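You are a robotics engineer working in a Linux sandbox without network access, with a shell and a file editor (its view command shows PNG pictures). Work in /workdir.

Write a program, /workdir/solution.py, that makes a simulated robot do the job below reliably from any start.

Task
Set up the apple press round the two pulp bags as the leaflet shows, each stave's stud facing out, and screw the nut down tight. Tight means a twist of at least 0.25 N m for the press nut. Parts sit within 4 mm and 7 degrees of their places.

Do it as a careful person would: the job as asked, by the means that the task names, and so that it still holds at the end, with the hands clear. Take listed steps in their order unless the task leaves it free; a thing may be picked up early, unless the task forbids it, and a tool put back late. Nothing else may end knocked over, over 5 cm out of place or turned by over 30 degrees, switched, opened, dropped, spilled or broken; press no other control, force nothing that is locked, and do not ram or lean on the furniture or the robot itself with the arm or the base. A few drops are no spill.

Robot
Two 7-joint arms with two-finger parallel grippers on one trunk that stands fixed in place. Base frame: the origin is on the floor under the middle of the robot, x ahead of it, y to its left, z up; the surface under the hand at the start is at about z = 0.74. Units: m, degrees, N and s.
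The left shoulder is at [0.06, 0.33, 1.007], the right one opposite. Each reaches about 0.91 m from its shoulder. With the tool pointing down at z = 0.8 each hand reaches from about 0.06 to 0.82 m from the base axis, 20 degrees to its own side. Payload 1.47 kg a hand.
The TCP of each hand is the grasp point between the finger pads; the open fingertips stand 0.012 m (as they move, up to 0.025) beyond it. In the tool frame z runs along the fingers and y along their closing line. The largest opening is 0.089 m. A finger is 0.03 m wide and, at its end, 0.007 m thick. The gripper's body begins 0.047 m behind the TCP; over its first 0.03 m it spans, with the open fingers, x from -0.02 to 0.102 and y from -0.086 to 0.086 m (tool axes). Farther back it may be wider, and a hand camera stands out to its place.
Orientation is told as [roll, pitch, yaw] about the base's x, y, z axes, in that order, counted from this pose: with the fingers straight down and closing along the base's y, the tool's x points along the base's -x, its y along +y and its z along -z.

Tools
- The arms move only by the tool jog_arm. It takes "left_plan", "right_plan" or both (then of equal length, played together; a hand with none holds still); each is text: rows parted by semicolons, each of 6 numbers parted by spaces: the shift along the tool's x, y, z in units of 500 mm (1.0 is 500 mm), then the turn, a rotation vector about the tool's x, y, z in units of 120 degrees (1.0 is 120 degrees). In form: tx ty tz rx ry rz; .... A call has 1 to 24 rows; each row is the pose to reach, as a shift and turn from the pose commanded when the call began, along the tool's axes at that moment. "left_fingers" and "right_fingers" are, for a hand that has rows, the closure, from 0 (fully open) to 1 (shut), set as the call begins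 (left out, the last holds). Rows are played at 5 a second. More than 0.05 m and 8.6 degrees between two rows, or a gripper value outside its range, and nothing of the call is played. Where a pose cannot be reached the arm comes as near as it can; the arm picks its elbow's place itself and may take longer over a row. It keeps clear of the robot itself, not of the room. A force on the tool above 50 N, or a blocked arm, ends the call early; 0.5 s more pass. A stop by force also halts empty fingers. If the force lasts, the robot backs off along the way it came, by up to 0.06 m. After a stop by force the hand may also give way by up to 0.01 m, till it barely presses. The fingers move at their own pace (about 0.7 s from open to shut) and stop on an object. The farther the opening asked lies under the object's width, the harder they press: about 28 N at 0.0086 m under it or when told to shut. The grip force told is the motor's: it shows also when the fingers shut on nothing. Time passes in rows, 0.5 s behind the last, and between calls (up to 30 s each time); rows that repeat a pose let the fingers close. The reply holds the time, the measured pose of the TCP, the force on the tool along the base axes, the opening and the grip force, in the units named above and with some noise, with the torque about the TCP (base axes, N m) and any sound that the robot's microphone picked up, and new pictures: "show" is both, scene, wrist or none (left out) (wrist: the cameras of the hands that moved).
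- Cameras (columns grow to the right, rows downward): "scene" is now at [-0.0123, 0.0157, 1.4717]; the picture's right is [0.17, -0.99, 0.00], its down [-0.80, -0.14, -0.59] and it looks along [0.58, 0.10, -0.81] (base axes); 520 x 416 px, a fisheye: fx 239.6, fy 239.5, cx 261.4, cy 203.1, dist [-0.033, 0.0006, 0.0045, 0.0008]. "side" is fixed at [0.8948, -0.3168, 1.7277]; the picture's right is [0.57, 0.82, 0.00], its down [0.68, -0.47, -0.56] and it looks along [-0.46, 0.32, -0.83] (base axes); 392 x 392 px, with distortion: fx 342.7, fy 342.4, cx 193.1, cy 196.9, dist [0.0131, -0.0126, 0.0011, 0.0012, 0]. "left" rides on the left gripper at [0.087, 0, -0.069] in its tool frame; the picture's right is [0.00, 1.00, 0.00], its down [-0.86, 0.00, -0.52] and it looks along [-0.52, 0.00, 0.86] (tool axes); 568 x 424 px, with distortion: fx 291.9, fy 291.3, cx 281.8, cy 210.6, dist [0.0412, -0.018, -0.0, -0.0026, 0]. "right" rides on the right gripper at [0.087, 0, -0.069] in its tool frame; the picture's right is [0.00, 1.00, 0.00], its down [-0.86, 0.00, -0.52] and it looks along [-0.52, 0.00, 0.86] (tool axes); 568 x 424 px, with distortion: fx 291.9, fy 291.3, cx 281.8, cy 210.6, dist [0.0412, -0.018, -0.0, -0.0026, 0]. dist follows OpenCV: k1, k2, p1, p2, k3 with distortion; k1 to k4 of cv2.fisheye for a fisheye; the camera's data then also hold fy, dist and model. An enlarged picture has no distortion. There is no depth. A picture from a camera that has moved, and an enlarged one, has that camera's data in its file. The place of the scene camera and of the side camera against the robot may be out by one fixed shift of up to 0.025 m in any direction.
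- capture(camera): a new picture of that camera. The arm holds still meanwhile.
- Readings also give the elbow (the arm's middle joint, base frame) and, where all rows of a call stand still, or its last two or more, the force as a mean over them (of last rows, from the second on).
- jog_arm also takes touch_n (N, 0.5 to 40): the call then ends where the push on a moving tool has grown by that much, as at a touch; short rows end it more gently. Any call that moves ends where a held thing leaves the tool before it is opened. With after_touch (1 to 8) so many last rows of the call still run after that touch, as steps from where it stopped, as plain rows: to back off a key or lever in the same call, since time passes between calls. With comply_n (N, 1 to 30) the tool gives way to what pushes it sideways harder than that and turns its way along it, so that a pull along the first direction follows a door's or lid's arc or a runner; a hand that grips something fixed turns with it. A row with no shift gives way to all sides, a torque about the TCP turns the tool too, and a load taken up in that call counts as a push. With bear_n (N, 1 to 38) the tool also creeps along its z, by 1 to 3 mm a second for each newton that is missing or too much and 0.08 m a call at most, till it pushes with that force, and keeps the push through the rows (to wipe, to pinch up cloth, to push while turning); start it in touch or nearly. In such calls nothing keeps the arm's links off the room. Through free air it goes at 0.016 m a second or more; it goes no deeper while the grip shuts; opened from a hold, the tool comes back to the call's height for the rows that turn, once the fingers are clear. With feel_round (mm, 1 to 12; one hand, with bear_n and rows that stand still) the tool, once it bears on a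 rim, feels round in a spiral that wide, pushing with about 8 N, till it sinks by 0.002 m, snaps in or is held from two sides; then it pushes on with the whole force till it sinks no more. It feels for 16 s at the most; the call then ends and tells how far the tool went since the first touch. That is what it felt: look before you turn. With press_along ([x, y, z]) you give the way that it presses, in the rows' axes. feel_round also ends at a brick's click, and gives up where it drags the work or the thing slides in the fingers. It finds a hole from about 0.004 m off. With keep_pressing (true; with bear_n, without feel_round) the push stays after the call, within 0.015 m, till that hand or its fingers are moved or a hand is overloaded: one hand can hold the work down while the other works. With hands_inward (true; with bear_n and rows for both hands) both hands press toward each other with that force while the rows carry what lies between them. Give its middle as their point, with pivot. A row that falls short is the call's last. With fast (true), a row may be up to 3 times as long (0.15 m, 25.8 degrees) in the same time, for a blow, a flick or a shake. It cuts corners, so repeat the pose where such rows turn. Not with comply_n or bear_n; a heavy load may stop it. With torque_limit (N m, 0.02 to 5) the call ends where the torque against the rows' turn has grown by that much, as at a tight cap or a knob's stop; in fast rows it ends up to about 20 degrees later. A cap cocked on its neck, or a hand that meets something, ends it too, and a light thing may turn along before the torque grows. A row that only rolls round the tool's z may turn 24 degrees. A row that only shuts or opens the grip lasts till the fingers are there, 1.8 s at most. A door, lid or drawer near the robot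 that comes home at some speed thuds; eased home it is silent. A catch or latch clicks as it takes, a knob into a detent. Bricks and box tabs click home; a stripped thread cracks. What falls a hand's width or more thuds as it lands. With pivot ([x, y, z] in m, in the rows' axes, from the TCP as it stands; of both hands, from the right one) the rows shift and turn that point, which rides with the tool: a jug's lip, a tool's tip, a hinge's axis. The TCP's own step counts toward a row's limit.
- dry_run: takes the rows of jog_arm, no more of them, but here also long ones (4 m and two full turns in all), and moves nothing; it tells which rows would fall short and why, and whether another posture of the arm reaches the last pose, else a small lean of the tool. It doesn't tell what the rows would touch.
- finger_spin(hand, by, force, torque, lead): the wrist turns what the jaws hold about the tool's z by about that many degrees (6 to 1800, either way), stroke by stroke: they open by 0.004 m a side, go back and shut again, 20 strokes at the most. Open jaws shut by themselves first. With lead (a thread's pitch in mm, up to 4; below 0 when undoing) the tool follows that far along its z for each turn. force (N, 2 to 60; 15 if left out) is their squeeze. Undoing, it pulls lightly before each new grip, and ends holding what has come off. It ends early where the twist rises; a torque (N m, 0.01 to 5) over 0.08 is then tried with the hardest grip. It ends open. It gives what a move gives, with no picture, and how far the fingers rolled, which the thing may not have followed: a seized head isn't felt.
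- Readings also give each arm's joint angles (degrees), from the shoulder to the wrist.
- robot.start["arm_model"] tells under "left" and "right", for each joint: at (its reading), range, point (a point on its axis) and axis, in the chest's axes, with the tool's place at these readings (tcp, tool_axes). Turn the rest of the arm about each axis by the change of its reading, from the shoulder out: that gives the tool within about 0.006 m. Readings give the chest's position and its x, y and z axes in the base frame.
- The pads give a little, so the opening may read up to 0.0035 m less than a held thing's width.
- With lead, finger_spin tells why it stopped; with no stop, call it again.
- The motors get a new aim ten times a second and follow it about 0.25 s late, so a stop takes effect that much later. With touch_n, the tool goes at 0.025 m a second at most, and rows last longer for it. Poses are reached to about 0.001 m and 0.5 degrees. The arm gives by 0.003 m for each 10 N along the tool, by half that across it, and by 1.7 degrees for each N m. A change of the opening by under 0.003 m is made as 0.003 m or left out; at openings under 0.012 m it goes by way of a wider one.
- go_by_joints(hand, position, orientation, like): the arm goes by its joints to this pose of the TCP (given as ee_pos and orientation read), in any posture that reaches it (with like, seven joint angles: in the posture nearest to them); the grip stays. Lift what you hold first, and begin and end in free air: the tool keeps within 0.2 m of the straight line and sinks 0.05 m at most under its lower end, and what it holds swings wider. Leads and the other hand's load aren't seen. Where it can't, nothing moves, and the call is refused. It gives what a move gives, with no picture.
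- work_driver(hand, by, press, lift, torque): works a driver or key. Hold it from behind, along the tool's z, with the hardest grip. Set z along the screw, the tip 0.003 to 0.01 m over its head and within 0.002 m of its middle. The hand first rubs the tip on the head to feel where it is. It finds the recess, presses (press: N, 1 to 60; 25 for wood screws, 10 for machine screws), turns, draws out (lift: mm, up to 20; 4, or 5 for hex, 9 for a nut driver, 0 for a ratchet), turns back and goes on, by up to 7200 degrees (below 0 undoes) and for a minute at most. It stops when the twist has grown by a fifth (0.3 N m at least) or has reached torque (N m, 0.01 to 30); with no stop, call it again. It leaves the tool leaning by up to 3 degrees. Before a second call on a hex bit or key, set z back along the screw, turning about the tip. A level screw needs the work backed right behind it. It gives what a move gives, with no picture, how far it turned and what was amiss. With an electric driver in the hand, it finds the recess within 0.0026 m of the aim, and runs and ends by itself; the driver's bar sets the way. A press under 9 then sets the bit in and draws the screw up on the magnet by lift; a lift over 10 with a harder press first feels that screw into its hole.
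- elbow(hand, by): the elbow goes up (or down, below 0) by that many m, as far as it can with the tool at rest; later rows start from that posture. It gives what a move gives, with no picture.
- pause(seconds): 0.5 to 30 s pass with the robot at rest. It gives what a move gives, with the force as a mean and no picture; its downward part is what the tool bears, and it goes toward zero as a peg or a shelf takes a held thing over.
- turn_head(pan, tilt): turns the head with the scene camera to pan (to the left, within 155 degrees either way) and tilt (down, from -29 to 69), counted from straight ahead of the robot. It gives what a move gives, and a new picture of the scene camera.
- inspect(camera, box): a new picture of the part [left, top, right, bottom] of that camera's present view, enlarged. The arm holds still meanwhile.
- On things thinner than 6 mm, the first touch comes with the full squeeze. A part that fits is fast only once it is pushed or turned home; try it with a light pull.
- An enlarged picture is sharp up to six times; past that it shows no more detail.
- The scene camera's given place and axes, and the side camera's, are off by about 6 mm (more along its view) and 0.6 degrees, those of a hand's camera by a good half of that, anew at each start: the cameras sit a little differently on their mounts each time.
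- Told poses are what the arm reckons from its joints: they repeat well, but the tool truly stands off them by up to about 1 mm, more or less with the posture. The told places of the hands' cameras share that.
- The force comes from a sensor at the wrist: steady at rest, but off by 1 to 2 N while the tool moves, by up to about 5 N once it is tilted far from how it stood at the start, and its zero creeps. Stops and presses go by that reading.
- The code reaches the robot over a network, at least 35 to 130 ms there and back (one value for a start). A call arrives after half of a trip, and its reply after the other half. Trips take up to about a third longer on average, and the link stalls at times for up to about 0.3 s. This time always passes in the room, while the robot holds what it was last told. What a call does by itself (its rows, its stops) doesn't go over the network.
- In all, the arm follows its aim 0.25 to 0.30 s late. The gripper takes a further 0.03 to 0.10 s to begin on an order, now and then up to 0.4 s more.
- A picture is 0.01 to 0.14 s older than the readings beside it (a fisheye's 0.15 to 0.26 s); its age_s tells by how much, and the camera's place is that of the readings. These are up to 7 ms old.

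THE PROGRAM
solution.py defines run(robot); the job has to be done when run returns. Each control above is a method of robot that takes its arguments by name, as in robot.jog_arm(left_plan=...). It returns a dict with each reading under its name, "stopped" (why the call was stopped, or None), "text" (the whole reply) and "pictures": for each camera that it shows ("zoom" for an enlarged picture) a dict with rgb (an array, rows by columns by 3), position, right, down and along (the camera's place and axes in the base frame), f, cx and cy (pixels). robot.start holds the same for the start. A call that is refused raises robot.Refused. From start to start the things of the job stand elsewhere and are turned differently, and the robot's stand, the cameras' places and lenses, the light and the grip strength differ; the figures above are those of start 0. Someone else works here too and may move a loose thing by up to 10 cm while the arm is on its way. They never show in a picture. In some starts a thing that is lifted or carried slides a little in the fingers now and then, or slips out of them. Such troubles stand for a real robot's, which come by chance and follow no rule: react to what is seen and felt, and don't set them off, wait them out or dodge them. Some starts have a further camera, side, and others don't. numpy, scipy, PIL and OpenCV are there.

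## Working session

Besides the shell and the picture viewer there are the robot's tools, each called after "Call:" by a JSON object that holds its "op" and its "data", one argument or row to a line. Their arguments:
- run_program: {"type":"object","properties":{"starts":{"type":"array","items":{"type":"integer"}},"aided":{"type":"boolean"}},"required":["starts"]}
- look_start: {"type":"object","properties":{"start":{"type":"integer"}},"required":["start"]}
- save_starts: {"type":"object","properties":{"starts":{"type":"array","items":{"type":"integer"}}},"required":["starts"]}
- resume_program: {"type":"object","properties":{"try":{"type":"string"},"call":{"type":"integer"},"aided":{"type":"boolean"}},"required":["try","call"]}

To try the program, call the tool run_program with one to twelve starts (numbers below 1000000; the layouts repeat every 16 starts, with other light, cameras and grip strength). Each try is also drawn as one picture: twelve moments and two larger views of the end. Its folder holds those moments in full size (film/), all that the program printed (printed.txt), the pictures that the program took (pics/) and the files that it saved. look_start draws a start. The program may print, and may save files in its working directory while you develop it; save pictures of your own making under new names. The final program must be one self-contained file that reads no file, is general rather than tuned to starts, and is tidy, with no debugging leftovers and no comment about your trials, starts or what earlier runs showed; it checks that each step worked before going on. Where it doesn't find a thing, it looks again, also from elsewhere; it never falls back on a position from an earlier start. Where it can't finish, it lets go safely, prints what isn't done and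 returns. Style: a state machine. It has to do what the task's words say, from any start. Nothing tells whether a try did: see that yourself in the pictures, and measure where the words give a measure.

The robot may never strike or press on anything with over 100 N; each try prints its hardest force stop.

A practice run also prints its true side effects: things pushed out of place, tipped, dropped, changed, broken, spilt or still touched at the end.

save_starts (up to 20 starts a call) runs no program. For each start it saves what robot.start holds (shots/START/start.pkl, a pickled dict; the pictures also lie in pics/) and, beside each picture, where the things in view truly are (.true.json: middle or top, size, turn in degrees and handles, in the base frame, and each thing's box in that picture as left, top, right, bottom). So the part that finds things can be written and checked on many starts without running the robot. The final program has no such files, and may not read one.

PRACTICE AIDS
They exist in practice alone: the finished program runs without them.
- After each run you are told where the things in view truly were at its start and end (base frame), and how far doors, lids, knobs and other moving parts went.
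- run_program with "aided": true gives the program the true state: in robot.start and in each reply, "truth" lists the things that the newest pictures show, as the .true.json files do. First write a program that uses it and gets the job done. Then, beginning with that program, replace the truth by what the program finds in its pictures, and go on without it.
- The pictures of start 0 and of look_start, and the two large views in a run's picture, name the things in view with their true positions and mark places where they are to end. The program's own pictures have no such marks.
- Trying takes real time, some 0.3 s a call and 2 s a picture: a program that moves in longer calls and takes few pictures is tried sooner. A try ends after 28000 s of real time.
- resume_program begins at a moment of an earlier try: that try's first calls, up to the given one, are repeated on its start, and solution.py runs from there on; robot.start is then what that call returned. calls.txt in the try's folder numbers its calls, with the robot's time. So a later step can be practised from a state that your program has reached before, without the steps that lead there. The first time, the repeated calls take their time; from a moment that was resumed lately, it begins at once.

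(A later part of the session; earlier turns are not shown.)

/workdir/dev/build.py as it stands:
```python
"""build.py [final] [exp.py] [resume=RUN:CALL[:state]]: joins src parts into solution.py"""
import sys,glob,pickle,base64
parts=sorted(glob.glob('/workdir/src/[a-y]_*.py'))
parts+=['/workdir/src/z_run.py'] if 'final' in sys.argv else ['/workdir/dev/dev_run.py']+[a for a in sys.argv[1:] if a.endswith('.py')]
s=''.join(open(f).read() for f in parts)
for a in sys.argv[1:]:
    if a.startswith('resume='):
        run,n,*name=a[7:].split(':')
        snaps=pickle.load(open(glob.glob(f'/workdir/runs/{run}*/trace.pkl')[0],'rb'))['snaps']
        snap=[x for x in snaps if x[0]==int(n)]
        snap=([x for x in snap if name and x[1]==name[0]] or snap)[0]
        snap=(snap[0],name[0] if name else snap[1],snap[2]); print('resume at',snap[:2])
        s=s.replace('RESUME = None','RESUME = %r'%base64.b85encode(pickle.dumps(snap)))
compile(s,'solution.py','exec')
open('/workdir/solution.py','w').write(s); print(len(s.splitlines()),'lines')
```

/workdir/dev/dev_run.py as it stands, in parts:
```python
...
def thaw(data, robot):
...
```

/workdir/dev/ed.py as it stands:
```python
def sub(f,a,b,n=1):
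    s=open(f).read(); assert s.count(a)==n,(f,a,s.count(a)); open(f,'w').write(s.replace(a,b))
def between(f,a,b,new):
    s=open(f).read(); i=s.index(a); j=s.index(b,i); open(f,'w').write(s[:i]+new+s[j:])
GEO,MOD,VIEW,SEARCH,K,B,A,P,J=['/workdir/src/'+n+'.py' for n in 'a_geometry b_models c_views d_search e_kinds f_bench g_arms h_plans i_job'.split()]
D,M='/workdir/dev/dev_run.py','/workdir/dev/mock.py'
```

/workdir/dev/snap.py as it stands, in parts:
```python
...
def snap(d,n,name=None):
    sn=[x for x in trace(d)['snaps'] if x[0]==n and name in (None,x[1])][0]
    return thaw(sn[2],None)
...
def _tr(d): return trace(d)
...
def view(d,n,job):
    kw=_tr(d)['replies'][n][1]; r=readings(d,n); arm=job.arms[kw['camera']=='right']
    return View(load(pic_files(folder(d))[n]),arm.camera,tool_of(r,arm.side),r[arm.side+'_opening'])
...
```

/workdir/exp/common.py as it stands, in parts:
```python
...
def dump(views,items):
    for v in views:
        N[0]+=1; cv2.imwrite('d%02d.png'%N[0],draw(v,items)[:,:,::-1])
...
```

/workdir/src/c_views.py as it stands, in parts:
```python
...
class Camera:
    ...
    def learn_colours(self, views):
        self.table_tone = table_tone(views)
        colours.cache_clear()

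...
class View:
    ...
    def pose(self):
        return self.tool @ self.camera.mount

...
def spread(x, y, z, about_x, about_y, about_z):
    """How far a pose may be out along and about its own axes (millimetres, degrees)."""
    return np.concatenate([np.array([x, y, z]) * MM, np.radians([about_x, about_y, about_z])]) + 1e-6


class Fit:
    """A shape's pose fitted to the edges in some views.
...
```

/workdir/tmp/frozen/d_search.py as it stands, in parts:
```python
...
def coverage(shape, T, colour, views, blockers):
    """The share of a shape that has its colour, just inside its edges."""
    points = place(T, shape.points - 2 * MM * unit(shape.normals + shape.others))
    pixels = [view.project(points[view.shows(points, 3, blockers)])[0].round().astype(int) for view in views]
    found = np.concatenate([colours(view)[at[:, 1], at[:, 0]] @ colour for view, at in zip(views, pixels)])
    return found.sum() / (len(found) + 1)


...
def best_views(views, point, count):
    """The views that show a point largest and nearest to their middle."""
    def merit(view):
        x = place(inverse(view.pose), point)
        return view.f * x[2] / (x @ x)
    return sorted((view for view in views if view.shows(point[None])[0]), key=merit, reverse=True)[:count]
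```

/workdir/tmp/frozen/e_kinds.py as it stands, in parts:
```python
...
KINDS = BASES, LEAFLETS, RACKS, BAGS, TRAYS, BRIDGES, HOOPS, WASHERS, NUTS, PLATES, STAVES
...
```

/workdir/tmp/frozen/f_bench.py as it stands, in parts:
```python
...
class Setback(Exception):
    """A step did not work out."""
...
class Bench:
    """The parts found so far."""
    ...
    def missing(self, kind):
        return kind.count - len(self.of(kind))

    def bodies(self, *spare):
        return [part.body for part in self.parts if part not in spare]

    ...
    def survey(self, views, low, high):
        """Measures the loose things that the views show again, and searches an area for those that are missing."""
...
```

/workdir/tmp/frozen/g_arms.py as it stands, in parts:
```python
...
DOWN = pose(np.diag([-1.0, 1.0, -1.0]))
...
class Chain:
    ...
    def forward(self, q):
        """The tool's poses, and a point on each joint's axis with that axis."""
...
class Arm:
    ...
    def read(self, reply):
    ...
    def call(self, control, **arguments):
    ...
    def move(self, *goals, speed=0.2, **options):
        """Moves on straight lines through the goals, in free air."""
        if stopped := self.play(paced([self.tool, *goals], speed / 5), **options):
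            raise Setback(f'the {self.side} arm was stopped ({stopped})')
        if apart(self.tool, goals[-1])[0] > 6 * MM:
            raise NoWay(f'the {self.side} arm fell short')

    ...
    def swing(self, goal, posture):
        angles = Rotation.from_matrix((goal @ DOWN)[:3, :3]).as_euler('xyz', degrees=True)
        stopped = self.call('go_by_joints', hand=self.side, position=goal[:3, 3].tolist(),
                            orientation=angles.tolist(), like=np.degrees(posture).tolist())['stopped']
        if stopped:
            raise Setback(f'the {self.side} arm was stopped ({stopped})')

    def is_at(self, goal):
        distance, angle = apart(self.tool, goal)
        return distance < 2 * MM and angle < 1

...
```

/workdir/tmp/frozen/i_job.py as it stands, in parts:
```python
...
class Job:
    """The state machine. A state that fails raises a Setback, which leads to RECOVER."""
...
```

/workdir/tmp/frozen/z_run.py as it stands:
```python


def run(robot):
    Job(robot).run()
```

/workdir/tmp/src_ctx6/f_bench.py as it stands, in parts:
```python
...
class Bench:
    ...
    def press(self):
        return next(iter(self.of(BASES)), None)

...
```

View /workdir/tmp/a.png

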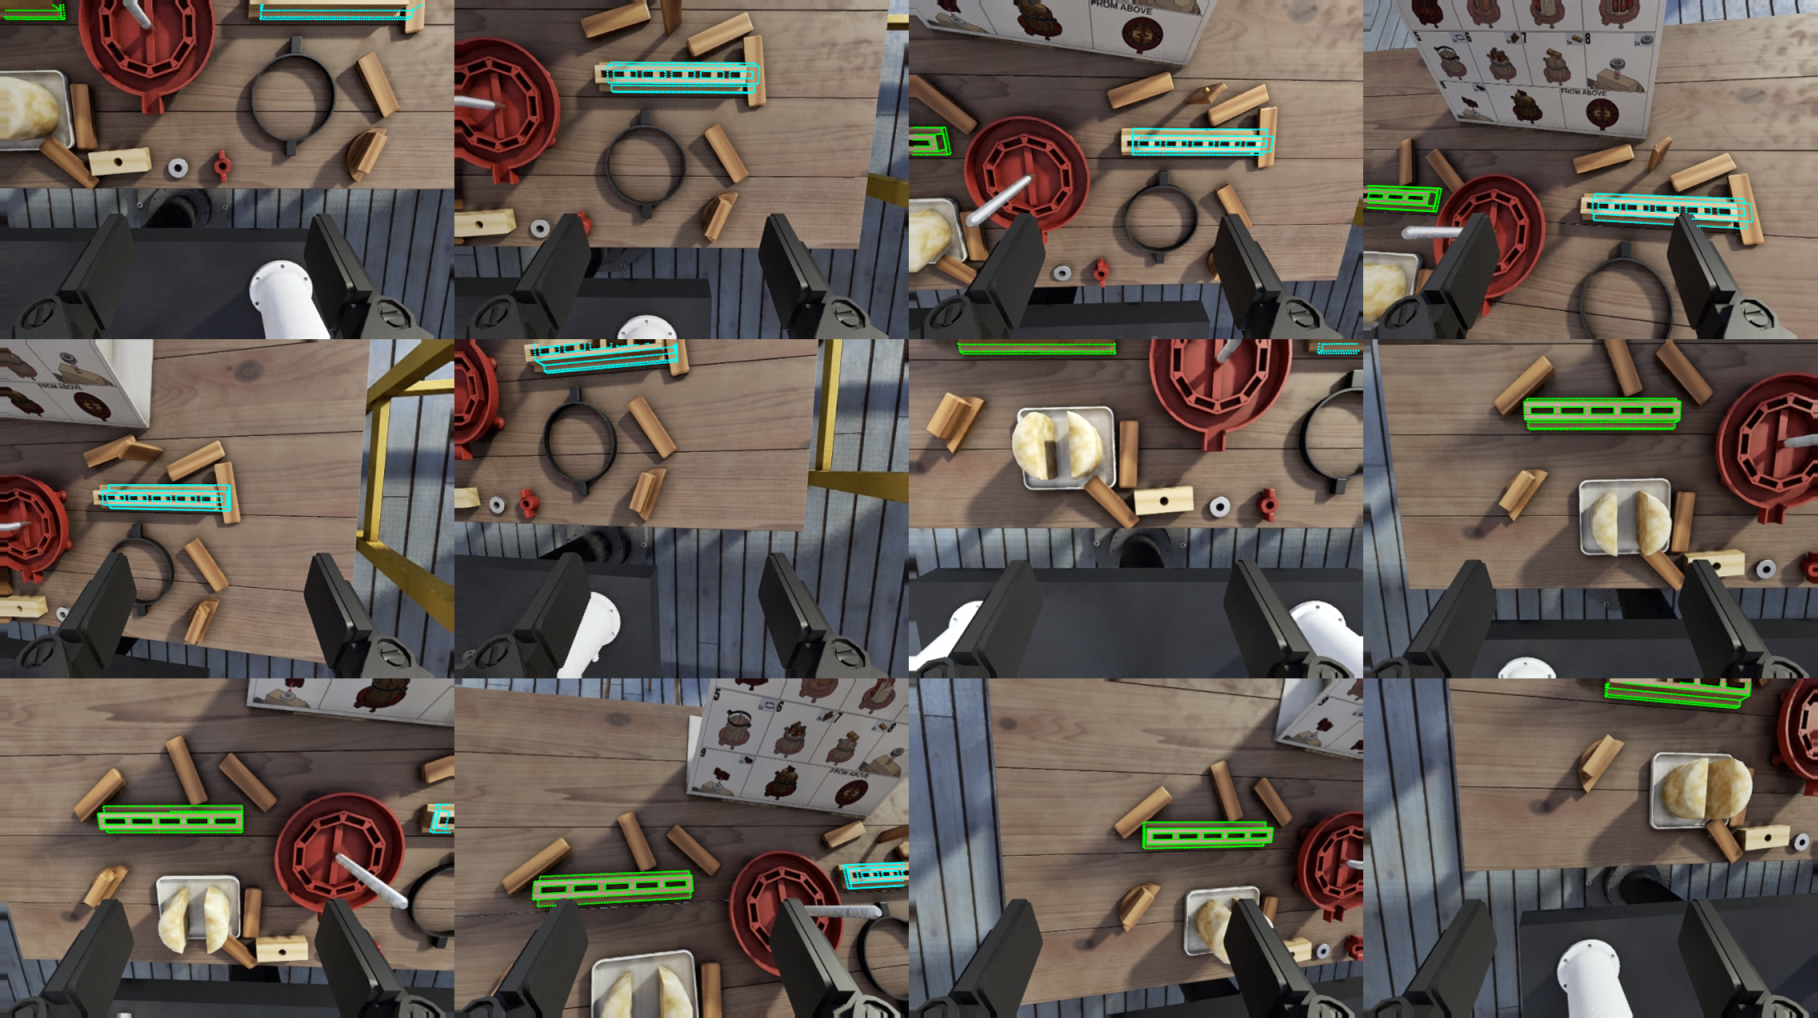

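```bash
cd /workdir && cat > tmp/e.py <<'E'
exec(open('dev/ed.py').read())
between(A,"    def swing(self, goal, posture):","    def is_at(",'''    def swing(self, goal, posture):
        """Goes evenly by the joints to a posture; where the robot refuses that, by rows along the same way."""
        angles = Rotation.from_matrix((goal @ DOWN)[:3, :3]).as_euler('xyz', degrees=True)
        try:
            stopped = self.call('go_by_joints', hand=self.side, position=goal[:3, 3].tolist(),
                                orientation=angles.tolist(), like=np.degrees(posture).tolist())['stopped']
        except NoWay:
            self.move(*self.chain.forward(np.linspace(self.joints, posture, 30)[1:-1])[0], goal)
        else:
            if stopped:
                raise Setback(f'the {self.side} arm was stopped ({stopped})')

''')
E
python3 tmp/e.py; cat > exp/survey.py <<'E'


Job.search = lambda *a: None
STOP_AFTER = lambda job, name: name == 'choose'
E
python3 dev/build.py exp/survey.py
```

```text
2416 lines
```

Call:
{"op": "run_program", "data": {
  "starts": [100,101,102,103,104,105,106,107,108,109,110,111],
  "aided": true
}}

```text
start 100: the program ran to its end; ended at 64 s after 45 calls; force stops 0; side effects: none; picture: runs/032_start100/film.png
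truly, at the start (base frame, m): pulp bag middle [0.352, 0.297, 0.784], turned 85.0 degrees; half plate middle [0.305, 0.436, 0.761], turned 65.0 degrees; pulp bag middle [0.345, 0.216, 0.784], turned -95.0 degrees; half plate middle [0.33, -0.469, 0.761], turned -78.0 degrees; stave middle [0.428, 0.372, 0.749], turned 12.0 degrees; stave middle [0.601, 0.168, 0.746], turned -33.0 degrees; stave middle [0.599, 0.227, 0.747], turned -33.0 degrees; stave middle [0.473, 0.421, 0.746], turned -9.0 degrees; stave middle [0.614, 0.393, 0.753], turned 74.0 degrees; stave middle [0.46, -0.467, 0.746], turned -35.0 degrees; stave middle [0.615, -0.453, 0.746], turned 150.0 degrees; stave middle [0.65, -0.19, 0.748], turned 157.0 degrees; stave middle [0.456, -0.365, 0.746], turned -134.0 degrees; stave middle [0.676, -0.3, 0.746], turned 20.0 degrees; press hoop middle [0.365, -0.257, 0.748], turned -13.0 degrees; bridge block middle [0.255, 0.098, 0.752], turned 76.0 degrees
truly, at the end (base frame, m): pulp bag middle [0.352, 0.297, 0.784], turned 85.0 degrees; half plate middle [0.305, 0.436, 0.761], turned 65.0 degrees; pulp bag middle [0.345, 0.216, 0.784], turned -95.0 degrees; half plate middle [0.33, -0.469, 0.761], turned -78.0 degrees; stave middle [0.428, 0.372, 0.749], turned 12.0 degrees; stave middle [0.601, 0.168, 0.746], turned -33.0 degrees; stave middle [0.599, 0.227, 0.747], turned -33.0 degrees; stave middle [0.473, 0.421, 0.746], turned -9.0 degrees; stave middle [0.614, 0.393, 0.753], turned 74.0 degrees; stave middle [0.46, -0.467, 0.746], turned -35.0 degrees; stave middle [0.615, -0.453, 0.746], turned 150.0 degrees; stave middle [0.65, -0.19, 0.748], turned 157.0 degrees; stave middle [0.456, -0.365, 0.746], turned -134.0 degrees; stave middle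 [0.676, -0.3, 0.746], turned 20.0 degrees; press hoop middle [0.365, -0.257, 0.748], turned -13.0 degrees; bridge block middle [0.255, 0.098, 0.752], turned 76.0 degrees

start 101: the program ran to its end; ended at 66 s after 49 calls; force stops 0; side effects: none; picture: runs/032_start101/film.png
truly, at the start (base frame, m): pulp bag middle [0.37, 0.376, 0.784], turned 90.0 degrees; half plate middle [0.351, 0.567, 0.761], turned -85.0 degrees; pulp bag middle [0.37, 0.294, 0.784], turned -90.0 degrees; half plate middle [0.382, -0.378, 0.761], turned 162.0 degrees; stave middle [0.475, 0.46, 0.746], turned 153.0 degrees; stave middle [0.48, 0.396, 0.747], turned 154.0 degrees; stave middle [0.608, 0.453, 0.746], turned 168.0 degrees; stave middle [0.569, 0.228, 0.746], turned 154.0 degrees; stave middle [0.292, 0.514, 0.746], turned -111.0 degrees; stave middle [0.491, -0.363, 0.746], turned 1.0 degrees; stave middle [0.319, 0.059, 0.746], turned -82.0 degrees; stave middle [0.308, 0.004, 0.796], turned -59.0 degrees; stave middle [0.374, -0.272, 0.746], turned -91.0 degrees; stave middle [0.632, -0.052, 0.746], turned -107.0 degrees; press hoop middle [0.402, -0.138, 0.748], turned -89.0 degrees; bridge block middle [0.265, 0.175, 0.752], turned 96.0 degrees
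truly, at the end (base frame, m): pulp bag middle [0.37, 0.376, 0.784], turned 90.0 degrees; half plate middle [0.351, 0.567, 0.761], turned -85.0 degrees; pulp bag middle [0.37, 0.294, 0.784], turned -90.0 degrees; half plate middle [0.382, -0.378, 0.761], turned 162.0 degrees; stave middle [0.475, 0.46, 0.746], turned 153.0 degrees; stave middle [0.48, 0.396, 0.747], turned 154.0 degrees; stave middle [0.608, 0.453, 0.746], turned 168.0 degrees; stave middle [0.569, 0.228, 0.746], turned 154.0 degrees; stave middle [0.292, 0.514, 0.746], turned -111.0 degrees; stave middle [0.491, -0.363, 0.746], turned 1.0 degrees; stave middle [0.319, 0.059, 0.746], turned -82.0 degrees; stave middle [0.308, 0.004, 0.796], turned -59.0 degrees; stave middle [0.374, -0.272, 0.746], turned -91.0 degrees; stave middle [0.632, -0.052, 0.746], turned -107.0 degrees; press hoop middle [0.402, -0.138, 0.748], turned -89.0 degrees; bridge block middle [0.265, 0.175, 0.752], turned 96.0 degrees

start 102: the program ran to its end; ended at 67 s after 45 calls; force stops 0; side effects: none; picture: runs/032_start102/film.png
truly, at the start (base frame, m): pulp bag middle [0.42, 0.376, 0.784], turned 90.0 degrees; half plate middle [0.418, 0.563, 0.761], turned -166.0 degrees; pulp bag middle [0.42, 0.294, 0.784], turned -90.0 degrees; half plate middle [0.412, -0.337, 0.761], turned -18.0 degrees; stave middle [0.554, 0.546, 0.746], turned 131.0 degrees; stave middle [0.654, 0.527, 0.746], turned -153.0 degrees; stave middle [0.682, 0.435, 0.746], turned 82.0 degrees; stave middle [0.487, 0.23, 0.746], turned 138.0 degrees; stave middle [0.652, 0.361, 0.746], turned -27.0 degrees; stave middle [0.508, -0.375, 0.746], turned -137.0 degrees; stave middle [0.687, -0.242, 0.746], turned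 179.0 degrees; stave middle [0.424, -0.042, 0.754], turned -179.0 degrees; stave middle [0.639, -0.074, 0.746], turned 18.0 degrees; stave middle [0.379, -0.239, 0.746], turned 59.0 degrees; press hoop middle [0.435, -0.135, 0.748], turned 0.0 degrees; bridge block middle [0.325, 0.149, 0.752], turned -147.0 degrees
truly, at the end (base frame, m): pulp bag middle [0.42, 0.376, 0.784], turned 90.0 degrees; half plate middle [0.418, 0.563, 0.761], turned -166.0 degrees; pulp bag middle [0.42, 0.294, 0.784], turned -90.0 degrees; half plate middle [0.412, -0.337, 0.761], turned -18.0 degrees; stave middle [0.554, 0.546, 0.746], turned 131.0 degrees; stave middle [0.654, 0.527, 0.746], turned -153.0 degrees; stave middle [0.682, 0.435, 0.746], turned 82.0 degrees; stave middle [0.487, 0.23, 0.746], turned 138.0 degrees; stave middle [0.652, 0.361, 0.746], turned -27.0 degrees; stave middle [0.508, -0.375, 0.746], turned -137.0 degrees; stave middle [0.687, -0.242, 0.746], turned 179.0 degrees; stave middle [0.424, -0.042, 0.754], turned -179.0 degrees; stave middle [0.639, -0.074, 0.746], turned 18.0 degrees; stave middle [0.379, -0.239, 0.746], turned 59.0 degrees; press hoop middle [0.435, -0.135, 0.748], turned 0.0 degrees; bridge block middle [0.325, 0.149, 0.752], turned -147.0 degrees

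start 103: the program ran to its end; ended at 65 s after 45 calls; force stops 0; side effects: none; picture: runs/032_start103/film.png
truly, at the start (base frame, m): pulp bag middle [0.374, 0.24, 0.784], turned 87.0 degrees; half plate middle [0.382, 0.429, 0.761], turned 172.0 degrees; pulp bag middle [0.37, 0.159, 0.784], turned -93.0 degrees; half plate middle [0.324, -0.478, 0.761], turned -172.0 degrees; stave middle [0.676, 0.328, 0.796], turned 15.0 degrees; stave middle [0.287, 0.256, 0.749], turned -15.0 degrees; stave middle [0.455, 0.134, 0.746], turned 169.0 degrees; stave middle [0.544, 0.427, 0.746], turned -95.0 degrees; stave middle [0.623, 0.133, 0.746], turned -171.0 degrees; stave middle [0.629, -0.173, 0.746], turned -113.0 degrees; stave middle [0.541, -0.411, 0.746], turned 170.0 degrees; stave middle [0.436, -0.506, 0.746], turned 38.0 degrees; stave middle [0.675, -0.276, 0.746], turned -162.0 degrees; stave middle [0.475, -0.412, 0.746], turned -18.0 degrees; press hoop middle [0.431, -0.289, 0.748], turned 2.0 degrees; bridge block middle [0.356, 0.045, 0.752], turned -100.0 degrees
truly, at the end (base frame, m): pulp bag middle [0.374, 0.24, 0.784], turned 87.0 degrees; half plate middle [0.382, 0.429, 0.761], turned 172.0 degrees; pulp bag middle [0.37, 0.159, 0.784], turned -93.0 degrees; half plate middle [0.324, -0.478, 0.761], turned -172.0 degrees; stave middle [0.676, 0.328, 0.796], turned 15.0 degrees; stave middle [0.287, 0.256, 0.749], turned -15.0 degrees; stave middle [0.455, 0.134, 0.746], turned 169.0 degrees; stave middle [0.544, 0.427, 0.746], turned -95.0 degrees; stave middle [0.623, 0.133, 0.746], turned -171.0 degrees; stave middle [0.629, -0.173, 0.746], turned -113.0 degrees; stave middle [0.541, -0.411, 0.746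], turned 170.0 degrees; stave middle [0.436, -0.506, 0.746], turned 38.0 degrees; stave middle [0.675, -0.276, 0.746], turned -162.0 degrees; stave middle [0.475, -0.412, 0.746], turned -18.0 degrees; press hoop middle [0.431, -0.289, 0.748], turned 2.0 degrees; bridge block middle [0.356, 0.045, 0.752], turned -100.0 degrees

start 104: the program ran to its end; ended at 62 s after 45 calls; force stops 0; side effects: none; picture: runs/032_start104/film.png
truly, at the start (base frame, m): pulp bag middle [0.42, 0.226, 0.784], turned 90.0 degrees; half plate middle [0.465, 0.405, 0.761], turned 131.0 degrees; pulp bag middle [0.42, 0.144, 0.784], turned -90.0 degrees; half plate middle [0.426, -0.529, 0.761], turned 175.0 degrees; stave middle [0.618, 0.376, 0.746], turned 67.0 degrees; stave middle [0.361, 0.373, 0.746], turned 33.0 degrees; stave middle [0.336, 0.243, 0.751], turned 17.0 degrees; stave middle [0.394, 0.082, 0.746], turned -100.0 degrees; stave middle [0.361, 0.295, 0.751], turned 45.0 degrees; stave middle [0.617, -0.447, 0.764], turned -104.0 degrees; stave middle [0.555, -0.523, 0.746], turned 8.0 degrees; stave middle [0.641, -0.207, 0.746], turned 36.0 degrees; stave middle [0.443, -0.386, 0.748], turned 63.0 degrees; stave middle [0.724, -0.416, 0.746], turned 142.0 degrees; press hoop middle [0.401, -0.264, 0.748], turned 3.0 degrees; bridge block middle [0.345, 0.01, 0.752], turned -90.0 degrees
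truly, at the end (base frame, m): pulp bag middle [0.42, 0.226, 0.784], turned 90.0 degrees; half plate middle [0.465, 0.405, 0.761], turned 131.0 degrees; pulp bag middle [0.42, 0.144, 0.784], turned -90.0 degrees; half plate middle [0.426, -0.529, 0.761], turned 175.0 degrees; stave middle [0.618, 0.376, 0.746], turned 67.0 degrees; stave middle [0.361, 0.373, 0.746], turned 33.0 degrees; stave middle [0.336, 0.243, 0.751], turned 17.0 degrees; stave middle [0.394, 0.082, 0.746], turned -100.0 degrees; stave middle [0.361, 0.295, 0.751], turned 45.0 degrees; stave middle [0.617, -0.447, 0.764], turned -104.0 degrees; stave middle [0.555, -0.523, 0.746], turned 8.0 degrees; stave middle [0.641, -0.207, 0.746], turned 36.0 degrees; stave middle [0.443, -0.386, 0.748], turned 63.0 degrees; stave middle [0.724, -0.416, 0.746], turned 142.0 degrees; press hoop middle [0.401, -0.264, 0.748], turned 3.0 degrees; bridge block middle [0.345, 0.01, 0.752], turned -90.0 degrees

start 105: the program ran to its end; ended at 64 s after 45 calls; force stops 0; side effects: none; picture: runs/032_start105/film.png
truly, at the start (base frame, m): pulp bag middle [0.43, 0.265, 0.784], turned 94.0 degrees; half plate middle [0.448, 0.443, 0.761], turned -4.0 degrees; pulp bag middle [0.436, 0.184, 0.784], turned -86.0 degrees; half plate middle [0.392, -0.563, 0.761], turned -49.0 degrees; stave middle [0.648, 0.366, 0.746], turned 81.0 degrees; stave middle [0.668, 0.32, 0.747], turned -82.0 degrees; stave middle [0.319, 0.129, 0.746], turned 176.0 degrees; stave middle [0.382, 0.394, 0.746], turned -118.0 degrees; stave middle [0.531, 0.09, 0.746], turned -5.0 degrees; stave middle [0.308, -0.106, 0.752], turned 65.0 degrees; stave middle [0.308, -0.261, 0.752], turned -83.0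 degrees; stave middle [0.657, -0.402, 0.749], turned 76.0 degrees; stave middle [0.425, -0.438, 0.746], turned -80.0 degrees; stave middle [0.553, -0.511, 0.746], turned 144.0 degrees; press hoop middle [0.429, -0.277, 0.748], turned 9.0 degrees; bridge block middle [0.34, 0.053, 0.752], turned -176.0 degrees
truly, at the end (base frame, m): pulp bag middle [0.43, 0.265, 0.784], turned 94.0 degrees; half plate middle [0.448, 0.443, 0.761], turned -4.0 degrees; pulp bag middle [0.436, 0.184, 0.784], turned -86.0 degrees; half plate middle [0.392, -0.563, 0.761], turned -49.0 degrees; stave middle [0.648, 0.366, 0.746], turned 81.0 degrees; stave middle [0.668, 0.32, 0.747], turned -82.0 degrees; stave middle [0.319, 0.129, 0.746], turned 176.0 degrees; stave middle [0.382, 0.394, 0.746], turned -118.0 degrees; stave middle [0.531, 0.09, 0.746], turned -5.0 degrees; stave middle [0.308, -0.106, 0.752], turned 65.0 degrees; stave middle [0.308, -0.261, 0.752], turned -83.0 degrees; stave middle [0.657, -0.402, 0.749], turned 76.0 degrees; stave middle [0.425, -0.438, 0.746], turned -80.0 degrees; stave middle [0.553, -0.511, 0.746], turned 144.0 degrees; press hoop middle [0.429, -0.277, 0.748], turned 9.0 degrees; bridge block middle [0.34, 0.053, 0.752], turned -176.0 degrees

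start 106: the program ran to its end; ended at 68 s after 49 calls; force stops 0; side effects: none; picture: runs/032_start106/film.png
truly, at the start (base frame, m): pulp bag middle [0.37, 0.376, 0.784], turned 90.0 degrees; half plate middle [0.373, 0.615, 0.761], turned 113.0 degrees; pulp bag middle [0.37, 0.294, 0.784], turned -90.0 degrees; half plate middle [0.437, -0.329, 0.761], turned -86.0 degrees; stave middle [0.439, 0.239, 0.746], turned -81.0 degrees; stave middle [0.485, 0.469, 0.747], turned 145.0 degrees; stave middle [0.402, 0.541, 0.746], turned -4.0 degrees; stave middle [0.291, 0.483, 0.746], turned -8.0 degrees; stave middle [0.609, 0.241, 0.746], turned 16.0 degrees; stave middle [0.317, -0.03, 0.746], turned 21.0 degrees; stave middle [0.415, -0.405, 0.746], turned 118.0 degrees; stave middle [0.636, -0.287, 0.746], turned 26.0 degrees; stave middle [0.492, -0.385, 0.746], turned -30.0 degrees; stave middle [0.585, -0.152, 0.746], turned -2.0 degrees; press hoop middle [0.382, -0.164, 0.748], turned 88.0 degrees; bridge block middle [0.297, 0.165, 0.752], turned -66.0 degrees
truly, at the end (base frame, m): pulp bag middle [0.37, 0.376, 0.784], turned 90.0 degrees; half plate middle [0.373, 0.615, 0.761], turned 113.0 degrees; pulp bag middle [0.37, 0.294, 0.784], turned -90.0 degrees; half plate middle [0.437, -0.329, 0.761], turned -86.0 degrees; stave middle [0.439, 0.239, 0.746], turned -81.0 degrees; stave middle [0.485, 0.469, 0.747], turned 145.0 degrees; stave middle [0.402, 0.541, 0.746], turned -4.0 degrees; stave middle [0.291, 0.483, 0.746], turned -8.0 degrees; stave middle [0.609, 0.241, 0.746], turned 16.0 degrees; stave middle [0.317, -0.03, 0.746], turned 21.0 degrees; stave middle [0.415, -0.405, 0.746], turned 118.0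 degrees; stave middle [0.636, -0.287, 0.746], turned 26.0 degrees; stave middle [0.492, -0.385, 0.746], turned -30.0 degrees; stave middle [0.585, -0.152, 0.746], turned -2.0 degrees; press hoop middle [0.382, -0.164, 0.748], turned 88.0 degrees; bridge block middle [0.297, 0.165, 0.752], turned -66.0 degrees

start 107: the program ran to its end; ended at 63 s after 45 calls; force stops 0; side effects: none; picture: runs/032_start107/film.png
truly, at the start (base frame, m): pulp bag middle [0.383, 0.302, 0.784], turned 84.0 degrees; half plate middle [0.54, 0.482, 0.761], turned -5.0 degrees; pulp bag middle [0.375, 0.221, 0.784], turned -96.0 degrees; half plate middle [0.48, -0.476, 0.761], turned -174.0 degrees; stave middle [0.381, 0.448, 0.746], turned -153.0 degrees; stave middle [0.403, 0.489, 0.746], turned 21.0 degrees; stave middle [0.631, 0.402, 0.748], turned 23.0 degrees; stave middle [0.525, 0.149, 0.746], turned -24.0 degrees; stave middle [0.641, 0.285, 0.746], turned -14.0 degrees; stave middle [0.639, -0.193, 0.747], turned -13.0 degrees; stave middle [0.655, -0.42, 0.746], turned -25.0 degrees; stave middle [0.384, -0.46, 0.746], turned 56.0 degrees; stave middle [0.389, -0.527, 0.746], turned 71.0 degrees; stave middle [0.669, -0.254, 0.746], turned 170.0 degrees; press hoop middle [0.427, -0.242, 0.748], turned 12.0 degrees; bridge block middle [0.33, 0.086, 0.752], turned -33.0 degrees
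truly, at the end (base frame, m): pulp bag middle [0.383, 0.302, 0.784], turned 84.0 degrees; half plate middle [0.54, 0.482, 0.761], turned -5.0 degrees; pulp bag middle [0.375, 0.221, 0.784], turned -96.0 degrees; half plate middle [0.48, -0.476, 0.761], turned -174.0 degrees; stave middle [0.381, 0.448, 0.746], turned -153.0 degrees; stave middle [0.403, 0.489, 0.746], turned 21.0 degrees; stave middle [0.631, 0.402, 0.748], turned 23.0 degrees; stave middle [0.525, 0.149, 0.746], turned -24.0 degrees; stave middle [0.641, 0.285, 0.746], turned -14.0 degrees; stave middle [0.639, -0.193, 0.747], turned -13.0 degrees; stave middle [0.655, -0.42, 0.746], turned -25.0 degrees; stave middle [0.384, -0.46, 0.746], turned 56.0 degrees; stave middle [0.389, -0.527, 0.746], turned 71.0 degrees; stave middle [0.669, -0.254, 0.746], turned 170.0 degrees; press hoop middle [0.427, -0.242, 0.748], turned 12.0 degrees; bridge block middle [0.33, 0.086, 0.752], turned -33.0 degrees

start 108: the program ran to its end; ended at 61 s after 45 calls; force stops 0; side effects: none; picture: runs/032_start108/film.png
truly, at the start (base frame, m): pulp bag middle [0.39, 0.289, 0.784], turned 89.0 degrees; half plate middle [0.35, 0.485, 0.761], turned 26.0 degrees; pulp bag middle [0.388, 0.208, 0.784], turned -91.0 degrees; half plate middle [0.335, -0.458, 0.761], turned -56.0 degrees; stave middle [0.5, 0.364, 0.746], turned 173.0 degrees; stave middle [0.585, 0.435, 0.746], turned 54.0 degrees; stave middle [0.494, 0.247, 0.754], turned 142.0 degrees; stave middle [0.498, 0.139, 0.777], turned 171.0 degrees; stave middle [0.3, 0.309, 0.749], turned -25.0 degrees; stave middle [0.602, -0.296, 0.746], turned 161.0 degrees; stave middle [0.558, -0.139, 0.768], turned 93.0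 degrees; stave middle [0.465, -0.466, 0.746], turned -170.0 degrees; stave middle [0.529, -0.381, 0.796], turned 179.0 degrees; stave middle [0.618, -0.164, 0.748], turned 165.0 degrees; press hoop middle [0.353, -0.263, 0.748], turned 0.0 degrees; bridge block middle [0.262, 0.063, 0.752], turned -90.0 degrees
truly, at the end (base frame, m): pulp bag middle [0.39, 0.289, 0.784], turned 89.0 degrees; half plate middle [0.35, 0.485, 0.761], turned 26.0 degrees; pulp bag middle [0.388, 0.208, 0.784], turned -91.0 degrees; half plate middle [0.335, -0.458, 0.761], turned -56.0 degrees; stave middle [0.5, 0.364, 0.746], turned 173.0 degrees; stave middle [0.585, 0.435, 0.746], turned 54.0 degrees; stave middle [0.494, 0.247, 0.754], turned 142.0 degrees; stave middle [0.498, 0.139, 0.777], turned 171.0 degrees; stave middle [0.3, 0.309, 0.749], turned -25.0 degrees; stave middle [0.602, -0.296, 0.746], turned 161.0 degrees; stave middle [0.558, -0.139, 0.768], turned 93.0 degrees; stave middle [0.465, -0.466, 0.746], turned -170.0 degrees; stave middle [0.529, -0.381, 0.796], turned 179.0 degrees; stave middle [0.618, -0.164, 0.748], turned 165.0 degrees; press hoop middle [0.353, -0.263, 0.748], turned 0.0 degrees; bridge block middle [0.262, 0.063, 0.752], turned -90.0 degrees

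start 109: the program ran to its end; ended at 64 s after 45 calls; force stops 0; side effects: none; picture: runs/032_start109/film.png
truly, at the start (base frame, m): pulp bag middle [0.395, 0.294, 0.784], turned 77.0 degrees; half plate middle [0.346, 0.463, 0.761], turned 77.0 degrees; pulp bag middle [0.376, 0.214, 0.784], turned -103.0 degrees; half plate middle [0.446, -0.491, 0.761], turned 11.0 degrees; stave middle [0.6, 0.454, 0.746], turned 44.0 degrees; stave middle [0.641, 0.439, 0.796], turned -45.0 degrees; stave middle [0.621, 0.022, 0.746], turned -28.0 degrees; stave middle [0.615, 0.336, 0.746], turned 177.0 degrees; stave middle [0.29, 0.016, 0.746], turned -110.0 degrees; stave middle [0.614, -0.314, 0.746], turned -176.0 degrees; stave middle [0.329, -0.345, 0.746], turned -38.0 degrees; stave middle [0.609, -0.15, 0.746], turned -17.0 degrees; stave middle [0.604, -0.453, 0.748], turned 15.0 degrees; stave middle [0.396, -0.338, 0.752], turned -24.0 degrees; press hoop middle [0.39, -0.229, 0.748], turned -6.0 degrees; bridge block middle [0.28, 0.094, 0.752], turned 90.0 degrees
truly, at the end (base frame, m): pulp bag middle [0.395, 0.294, 0.784], turned 77.0 degrees; half plate middle [0.346, 0.463, 0.761], turned 77.0 degrees; pulp bag middle [0.376, 0.214, 0.784], turned -103.0 degrees; half plate middle [0.446, -0.491, 0.761], turned 11.0 degrees; stave middle [0.6, 0.454, 0.746], turned 44.0 degrees; stave middle [0.641, 0.439, 0.796], turned -45.0 degrees; stave middle [0.621, 0.022, 0.746], turned -28.0 degrees; stave middle [0.615, 0.336, 0.746], turned 177.0 degrees; stave middle [0.29, 0.016, 0.746], turned -110.0 degrees; stave middle [0.614, -0.314, 0.746], turned -176.0 degrees; stave middle [0.329, -0.345, 0.746], turned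 -38.0 degrees; stave middle [0.609, -0.15, 0.746], turned -17.0 degrees; stave middle [0.604, -0.453, 0.748], turned 15.0 degrees; stave middle [0.396, -0.338, 0.752], turned -24.0 degrees; press hoop middle [0.39, -0.229, 0.748], turned -6.0 degrees; bridge block middle [0.28, 0.094, 0.752], turned 90.0 degrees

start 110: the program ran to its end; ended at 65 s after 45 calls; force stops 0; side effects: none; picture: runs/032_start110/film.png
truly, at the start (base frame, m): pulp bag middle [0.37, 0.276, 0.784], turned 90.0 degrees; half plate middle [0.334, 0.468, 0.761], turned 163.0 degrees; pulp bag middle [0.37, 0.194, 0.784], turned -90.0 degrees; half plate middle [0.386, -0.415, 0.761], turned 126.0 degrees; stave middle [0.276, 0.187, 0.746], turned 168.0 degrees; stave middle [0.457, 0.327, 0.746], turned -5.0 degrees; stave middle [0.57, 0.471, 0.746], turned -2.0 degrees; stave middle [0.659, 0.341, 0.748], turned -118.0 degrees; stave middle [0.501, 0.462, 0.746], turned -29.0 degrees; stave middle [0.505, -0.135, 0.746], turned 115.0 degrees; stave middle [0.251, -0.229, 0.746], turned -175.0 degrees; stave middle [0.586, -0.09, 0.746], turned 170.0 degrees; stave middle [0.617, -0.359, 0.746], turned -124.0 degrees; stave middle [0.55, -0.438, 0.746], turned 123.0 degrees; press hoop middle [0.385, -0.235, 0.748], turned 0.0 degrees; bridge block middle [0.286, 0.021, 0.752], turned 53.0 degrees
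truly, at the end (base frame, m): pulp bag middle [0.37, 0.276, 0.784], turned 90.0 degrees; half plate middle [0.334, 0.468, 0.761], turned 163.0 degrees; pulp bag middle [0.37, 0.194, 0.784], turned -90.0 degrees; half plate middle [0.386, -0.415, 0.761], turned 126.0 degrees; stave middle [0.276, 0.187, 0.746], turned 168.0 degrees; stave middle [0.457, 0.327, 0.746], turned -5.0 degrees; stave middle [0.57, 0.471, 0.746], turned -2.0 degrees; stave middle [0.659, 0.341, 0.748], turned -118.0 degrees; stave middle [0.501, 0.462, 0.746], turned -29.0 degrees; stave middle [0.505, -0.135, 0.746], turned 115.0 degrees; stave middle [0.251, -0.229, 0.746], turned -175.0 degrees; stave middle [0.586, -0.09, 0.746], turned 170.0 degrees; stave middle [0.617, -0.359, 0.746], turned -124.0 degrees; stave middle [0.55, -0.438, 0.746], turned 123.0 degrees; press hoop middle [0.385, -0.235, 0.748], turned 0.0 degrees; bridge block middle [0.286, 0.021, 0.752], turned 53.0 degrees

start 111: the program ran to its end; ended at 65 s after 46 calls; force stops 0; side effects: none; picture: runs/032_start111/film.png
truly, at the start (base frame, m): pulp bag middle [0.472, 0.213, 0.784], turned 85.0 degrees; half plate middle [0.508, 0.381, 0.761], turned 12.0 degrees; pulp bag middle [0.465, 0.132, 0.784], turned -95.0 degrees; half plate middle [0.456, -0.541, 0.761], turned -144.0 degrees; stave middle [0.367, 0.16, 0.749], turned -162.0 degrees; stave middle [0.631, 0.342, 0.746], turned -125.0 degrees; stave middle [0.413, 0.337, 0.746], turned 148.0 degrees; stave middle [0.34, 0.103, 0.745], turned 58.0 degrees; stave middle [0.715, -0.139, 0.746], turned -12.0 degrees; stave middle [0.425, -0.187, 0.746], turned 155.0 degrees; stave middle [0.54, -0.478, 0.746], turned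 -39.0 degrees; stave middle [0.544, -0.4, 0.748], turned 106.0 degrees; stave middle [0.689, -0.413, 0.748], turned 16.0 degrees; stave middle [0.595, -0.368, 0.796], turned -20.0 degrees; press hoop middle [0.442, -0.328, 0.748], turned -24.0 degrees; bridge block middle [0.378, 0.005, 0.752], turned -95.0 degrees
truly, at the end (base frame, m): pulp bag middle [0.472, 0.213, 0.784], turned 85.0 degrees; half plate middle [0.508, 0.381, 0.761], turned 12.0 degrees; pulp bag middle [0.465, 0.132, 0.784], turned -95.0 degrees; half plate middle [0.456, -0.541, 0.761], turned -144.0 degrees; stave middle [0.367, 0.16, 0.749], turned -162.0 degrees; stave middle [0.631, 0.342, 0.746], turned -125.0 degrees; stave middle [0.413, 0.337, 0.746], turned 148.0 degrees; stave middle [0.34, 0.103, 0.745], turned 58.0 degrees; stave middle [0.715, -0.139, 0.746], turned -12.0 degrees; stave middle [0.425, -0.187, 0.746], turned 155.0 degrees; stave middle [0.54, -0.478, 0.746], turned -39.0 degrees; stave middle [0.544, -0.4, 0.748], turned 106.0 degrees; stave middle [0.689, -0.413, 0.748], turned 16.0 degrees; stave middle [0.595, -0.368, 0.796], turned -20.0 degrees; press hoop middle [0.442, -0.328, 0.748], turned -24.0 degrees; bridge block middle [0.378, 0.005, 0.752], turned -95.0 degrees
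```

```bash
cd /workdir && grep -h "calibrate \|SETB" runs/032*/log.txt | cut -c1-120; cat > dev/bench.py <<'E'
"""bench.py RUN...: detection on recorded first surveys"""
exec(open('/workdir/dev/snap.py').read())
NM={'pulp bag':'bag','press hoop':'hoop','bridge block':'bridge'}
def load_survey(run):
    tr=_tr(run); R=tr['replies']
    sn=[x for x in tr['snaps'] if x[1]=='choose'][0]; n0=[x[0] for x in tr['snaps'] if x[1]=='calibrate' and x[0]<sn[0]][-1]
    job=thaw(sn[2],None)
    wide=[view(run,n,job) for n in range(n0+1,sn[0]+1) if R[n][0]=='capture']
    th={}
    for n in range(1,sn[0]+1):
        for t in R[n][2].get('truth') or []: th[tuple(np.round(t['centre'],2))]=t
    return job,wide,list(th.values())
def detect(run):
    job,wide,th=load_survey(run)
    for c in dict.fromkeys(v.camera for v in wide): c.learn_colours([v for v in wide if v.camera is c])
    b=Bench(); b.press.pose=job.bench.press.pose; mid=b.press.pose[:3,3]+.03*X; t0=time.process_time()
    b.survey(wide,mid[:2]-[.38,.7],mid[:2]+[.38,.7])
    return b,wide,th,time.process_time()-t0
if __name__=='__main__':
    def note(*a): pass
    for run in sys.argv[1:]:
        b,wide,th,cpu=detect(run); out=[]
        for k in KINDS[1:]:
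            if b.missing(k): out.append(f'MISSING {k.name} {b.missing(k)}')
        qs=[]
        for p in b.parts[1:]:
            f=Fit(p.shape,p.pose,best_views(wide,p.middle,6),spread(1,1,1,.5,.5,.5),(1.5,1),b.bodies(p)); c=coverage(p.shape,p.pose,p.kind.colour,best_views(wide,p.middle,6),b.bodies(p))
            ts=[t for t in th if NM.get(t['name'],t['name'])==p.kind.name]
            if ts:
                d=min(np.linalg.norm(np.array(t['centre'])-p.middle) for t in ts)
                if d>.008: out.append(f'OFF {p.kind.name} {(p.middle*1000).round()} {d*1000:.0f}')
            if not ts or f.quality<.7 or c<.5: qs.append(f'{p.kind.name[:4]} {f.quality*100:.0f}/{c*100:.0f}')
        print(run[:3],run[9:],f'{cpu:.0f}s',*out,'|',*qs,flush=True)
        pickle.dump([(p.kind.name,p.pose) for p in b.parts],open(f'/workdir/tmp/found_{run}.pkl','wb'))
E
cat > dev/benchall.sh <<'E'
#!/bin/bash
cd /workdir; export OMP_NUM_THREADS=1
ls runs | grep "${1:-^032\|^030\|^029\|^014}" | xargs -P 2 -n 3 python3 dev/bench.py 2>&1 | sort
E
chmod +x dev/benchall.sh; dev/benchall.sh
```

```text
   calibrate 0.78 [485.27   0.97 738.57] -0.086 [-1.8  3.4  5.8  0.   0.4 -0.5] [ 3.  -1.9 -1.3 -0.1 -0.1 -0.2]
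   calibrate 0.903 [484.58  99.6  738.52] -0.02 [-1.4  0.3 -6.1 -0.2  0.2  0.1] [ 1.9 -1.7  1.9 -0.3  0.2  0.1]
   calibrate 0.912 [535.11  99.72 741.11] -0.131 [-0.9 -0.7  1.5  0.2  0.1  0.3] [-1.2  1.1 -1.2  0.1 -0.2  0. ]
   calibrate 0.938 [534.19 -49.92 740.38] 0.013 [-1.7 -0.5  0.2 -0.2  0.1  0.3] [-1.1  1.6  1.4  0.3 -0.1 -0.2]
   calibrate 0.829 [535.92 -49.98 740.62] 0.037 [-1.5  1.4  6.   0.2 -0.  -0.4] [-3.1 -2.3 -3.5 -0.1 -0.  -0.4]
   calibrate 0.924 [534.95 -49.89 738.2 ] -0.017 [ 2.7  0.5 -5.4 -0.  -0.3 -0.1] [ 3.7  1.4 -3.8 -0.3 -0.3 -0. ]
   calibrate 0.607 [481.84 100.42 738.9 ] -0.026 [ 0.2 -3.3 -2.9 -0.1  0.2  0.2] [-0.2 -0.2  5.4 -0.3 -0.2 -0.4]
   calibrate 0.898 [534.61  -0.1  740.61] -0.053 [ 1.7  1.6  4.6  0.1 -0.   0.1] [-1.9 -1.1 -5.3 -0.   0.1 -0.2]
   calibrate 0.602 [484.98   3.1  740.24] -0.018 [ 4.   2.   5.1 -0.2 -0.1 -0.2] [ 0.7 -0.2 -1.8 -0.1  0.5  0.3]
   calibrate 0.793 [484.87  -0.02 738.2 ] -0.016 [-0.8 -0.8  2.5 -0.2  0.1 -0.1] [ 2.5 -1.8  0.  -0.1  0.1  0.4]
   calibrate 0.659 [485.03  -0.46 734.85] -0.109 [-2.6  0.3 -3.  -0.5 -0.3 -0.1] [ 2.5 -1.5  6.5 -0.3  0.  -0.1]
   calibrate 0.838 [585.3  -50.64 741.45] -0.035 [-0.   0.7 -2.2 -0.2 -0.2 -0.2] [-2.3 -5.6 -2.1 -0.3 -0.3  0.1]
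                            ^^^^^^^^^^^^^^^
                            ^^^^^^^^^^^^^^^
                  ~~~~~~^^^^^
                  ~~~~~~^^^^^
    b,wide,th,cpu=detect(run); out=[]
    b,wide,th,cpu=detect(run); out=[]
    b=Bench(); b.press.pose=job.bench.press.pose; mid=b.press.pose[:3,3]+.03*X; t0=time.process_time()
    b=Bench(); b.press.pose=job.bench.press.pose; mid=b.press.pose[:3,3]+.03*X; t0=time.process_time()
  File "/workdir/dev/bench.py", line 16, in detect
  File "/workdir/dev/bench.py", line 16, in detect
  File "/workdir/dev/bench.py", line 22, in <module>
  File "/workdir/dev/bench.py", line 22, in <module>
032 100 14s | leaf 51/47 rack 86/78 rack 86/76 bag 70/80 tray 86/93 wash 77/85 nut 71/98
032 101 13s | leaf 82/98 rack 88/82 rack 85/83 bag 69/85 bag 70/82 tray 85/97 wash 76/86 nut 63/97 stav 68/99
032 102 16s | leaf 84/86 rack 88/75 rack 87/70 tray 90/85 wash 78/78 nut 78/97
032 103 16s | leaf 82/85 rack 87/79 rack 85/79 bag 70/74 tray 58/61 wash 78/81 nut 71/97
032 104 21s MISSING stave 1 | leaf 57/68 rack 86/82 rack 69/77 bag 66/85 tray 85/90 hoop 64/62 wash 67/79 nut 58/99 half 68/94 half 68/80 stav 69/99 stav 68/95 stav 64/97 stav 66/93 stav 61/95
032 105 16s MISSING washer 1 | leaf 75/96 rack 87/79 rack 84/78 tray 91/97 nut 66/96 stav 69/98
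032 106 16s | leaf 56/80 rack 82/81 rack 80/73 bag 67/83 tray 87/97 wash 63/78 nut 55/92 stav 64/83
032 107 12s | leaf 83/92 rack 87/78 rack 88/77 tray 87/94 wash 81/80 nut 76/99
032 108 23s MISSING stave 1 | leaf 73/68 rack 90/82 rack 82/74 bag 68/83 bag 69/80 tray 82/84 brid 64/77 wash 68/69 nut 66/97
032 109 23s MISSING leaflet 1 MISSING bag 1 | rack 86/51 rack 79/48 tray 80/71 hoop 61/62 wash 66/66 nut 64/97 half 70/75 stav 78/49 stav 72/41 bag 65/44
032 110 21s MISSING bag 1 | leaf 52/81 rack 87/85 rack 85/79 bag 62/80 tray 72/83 wash 72/82 nut 73/99
032 111 15s | rack 88/81 rack 86/74 bag 65/80 bag 65/67 nut 71/98 leaf 84/97 tray 83/93 wash 82/80
AttributeError: 'Bench' object has no attribute 'press'
AttributeError: 'Bench' object has no attribute 'press'
Traceback (most recent call last):
Traceback (most recent call last):
```

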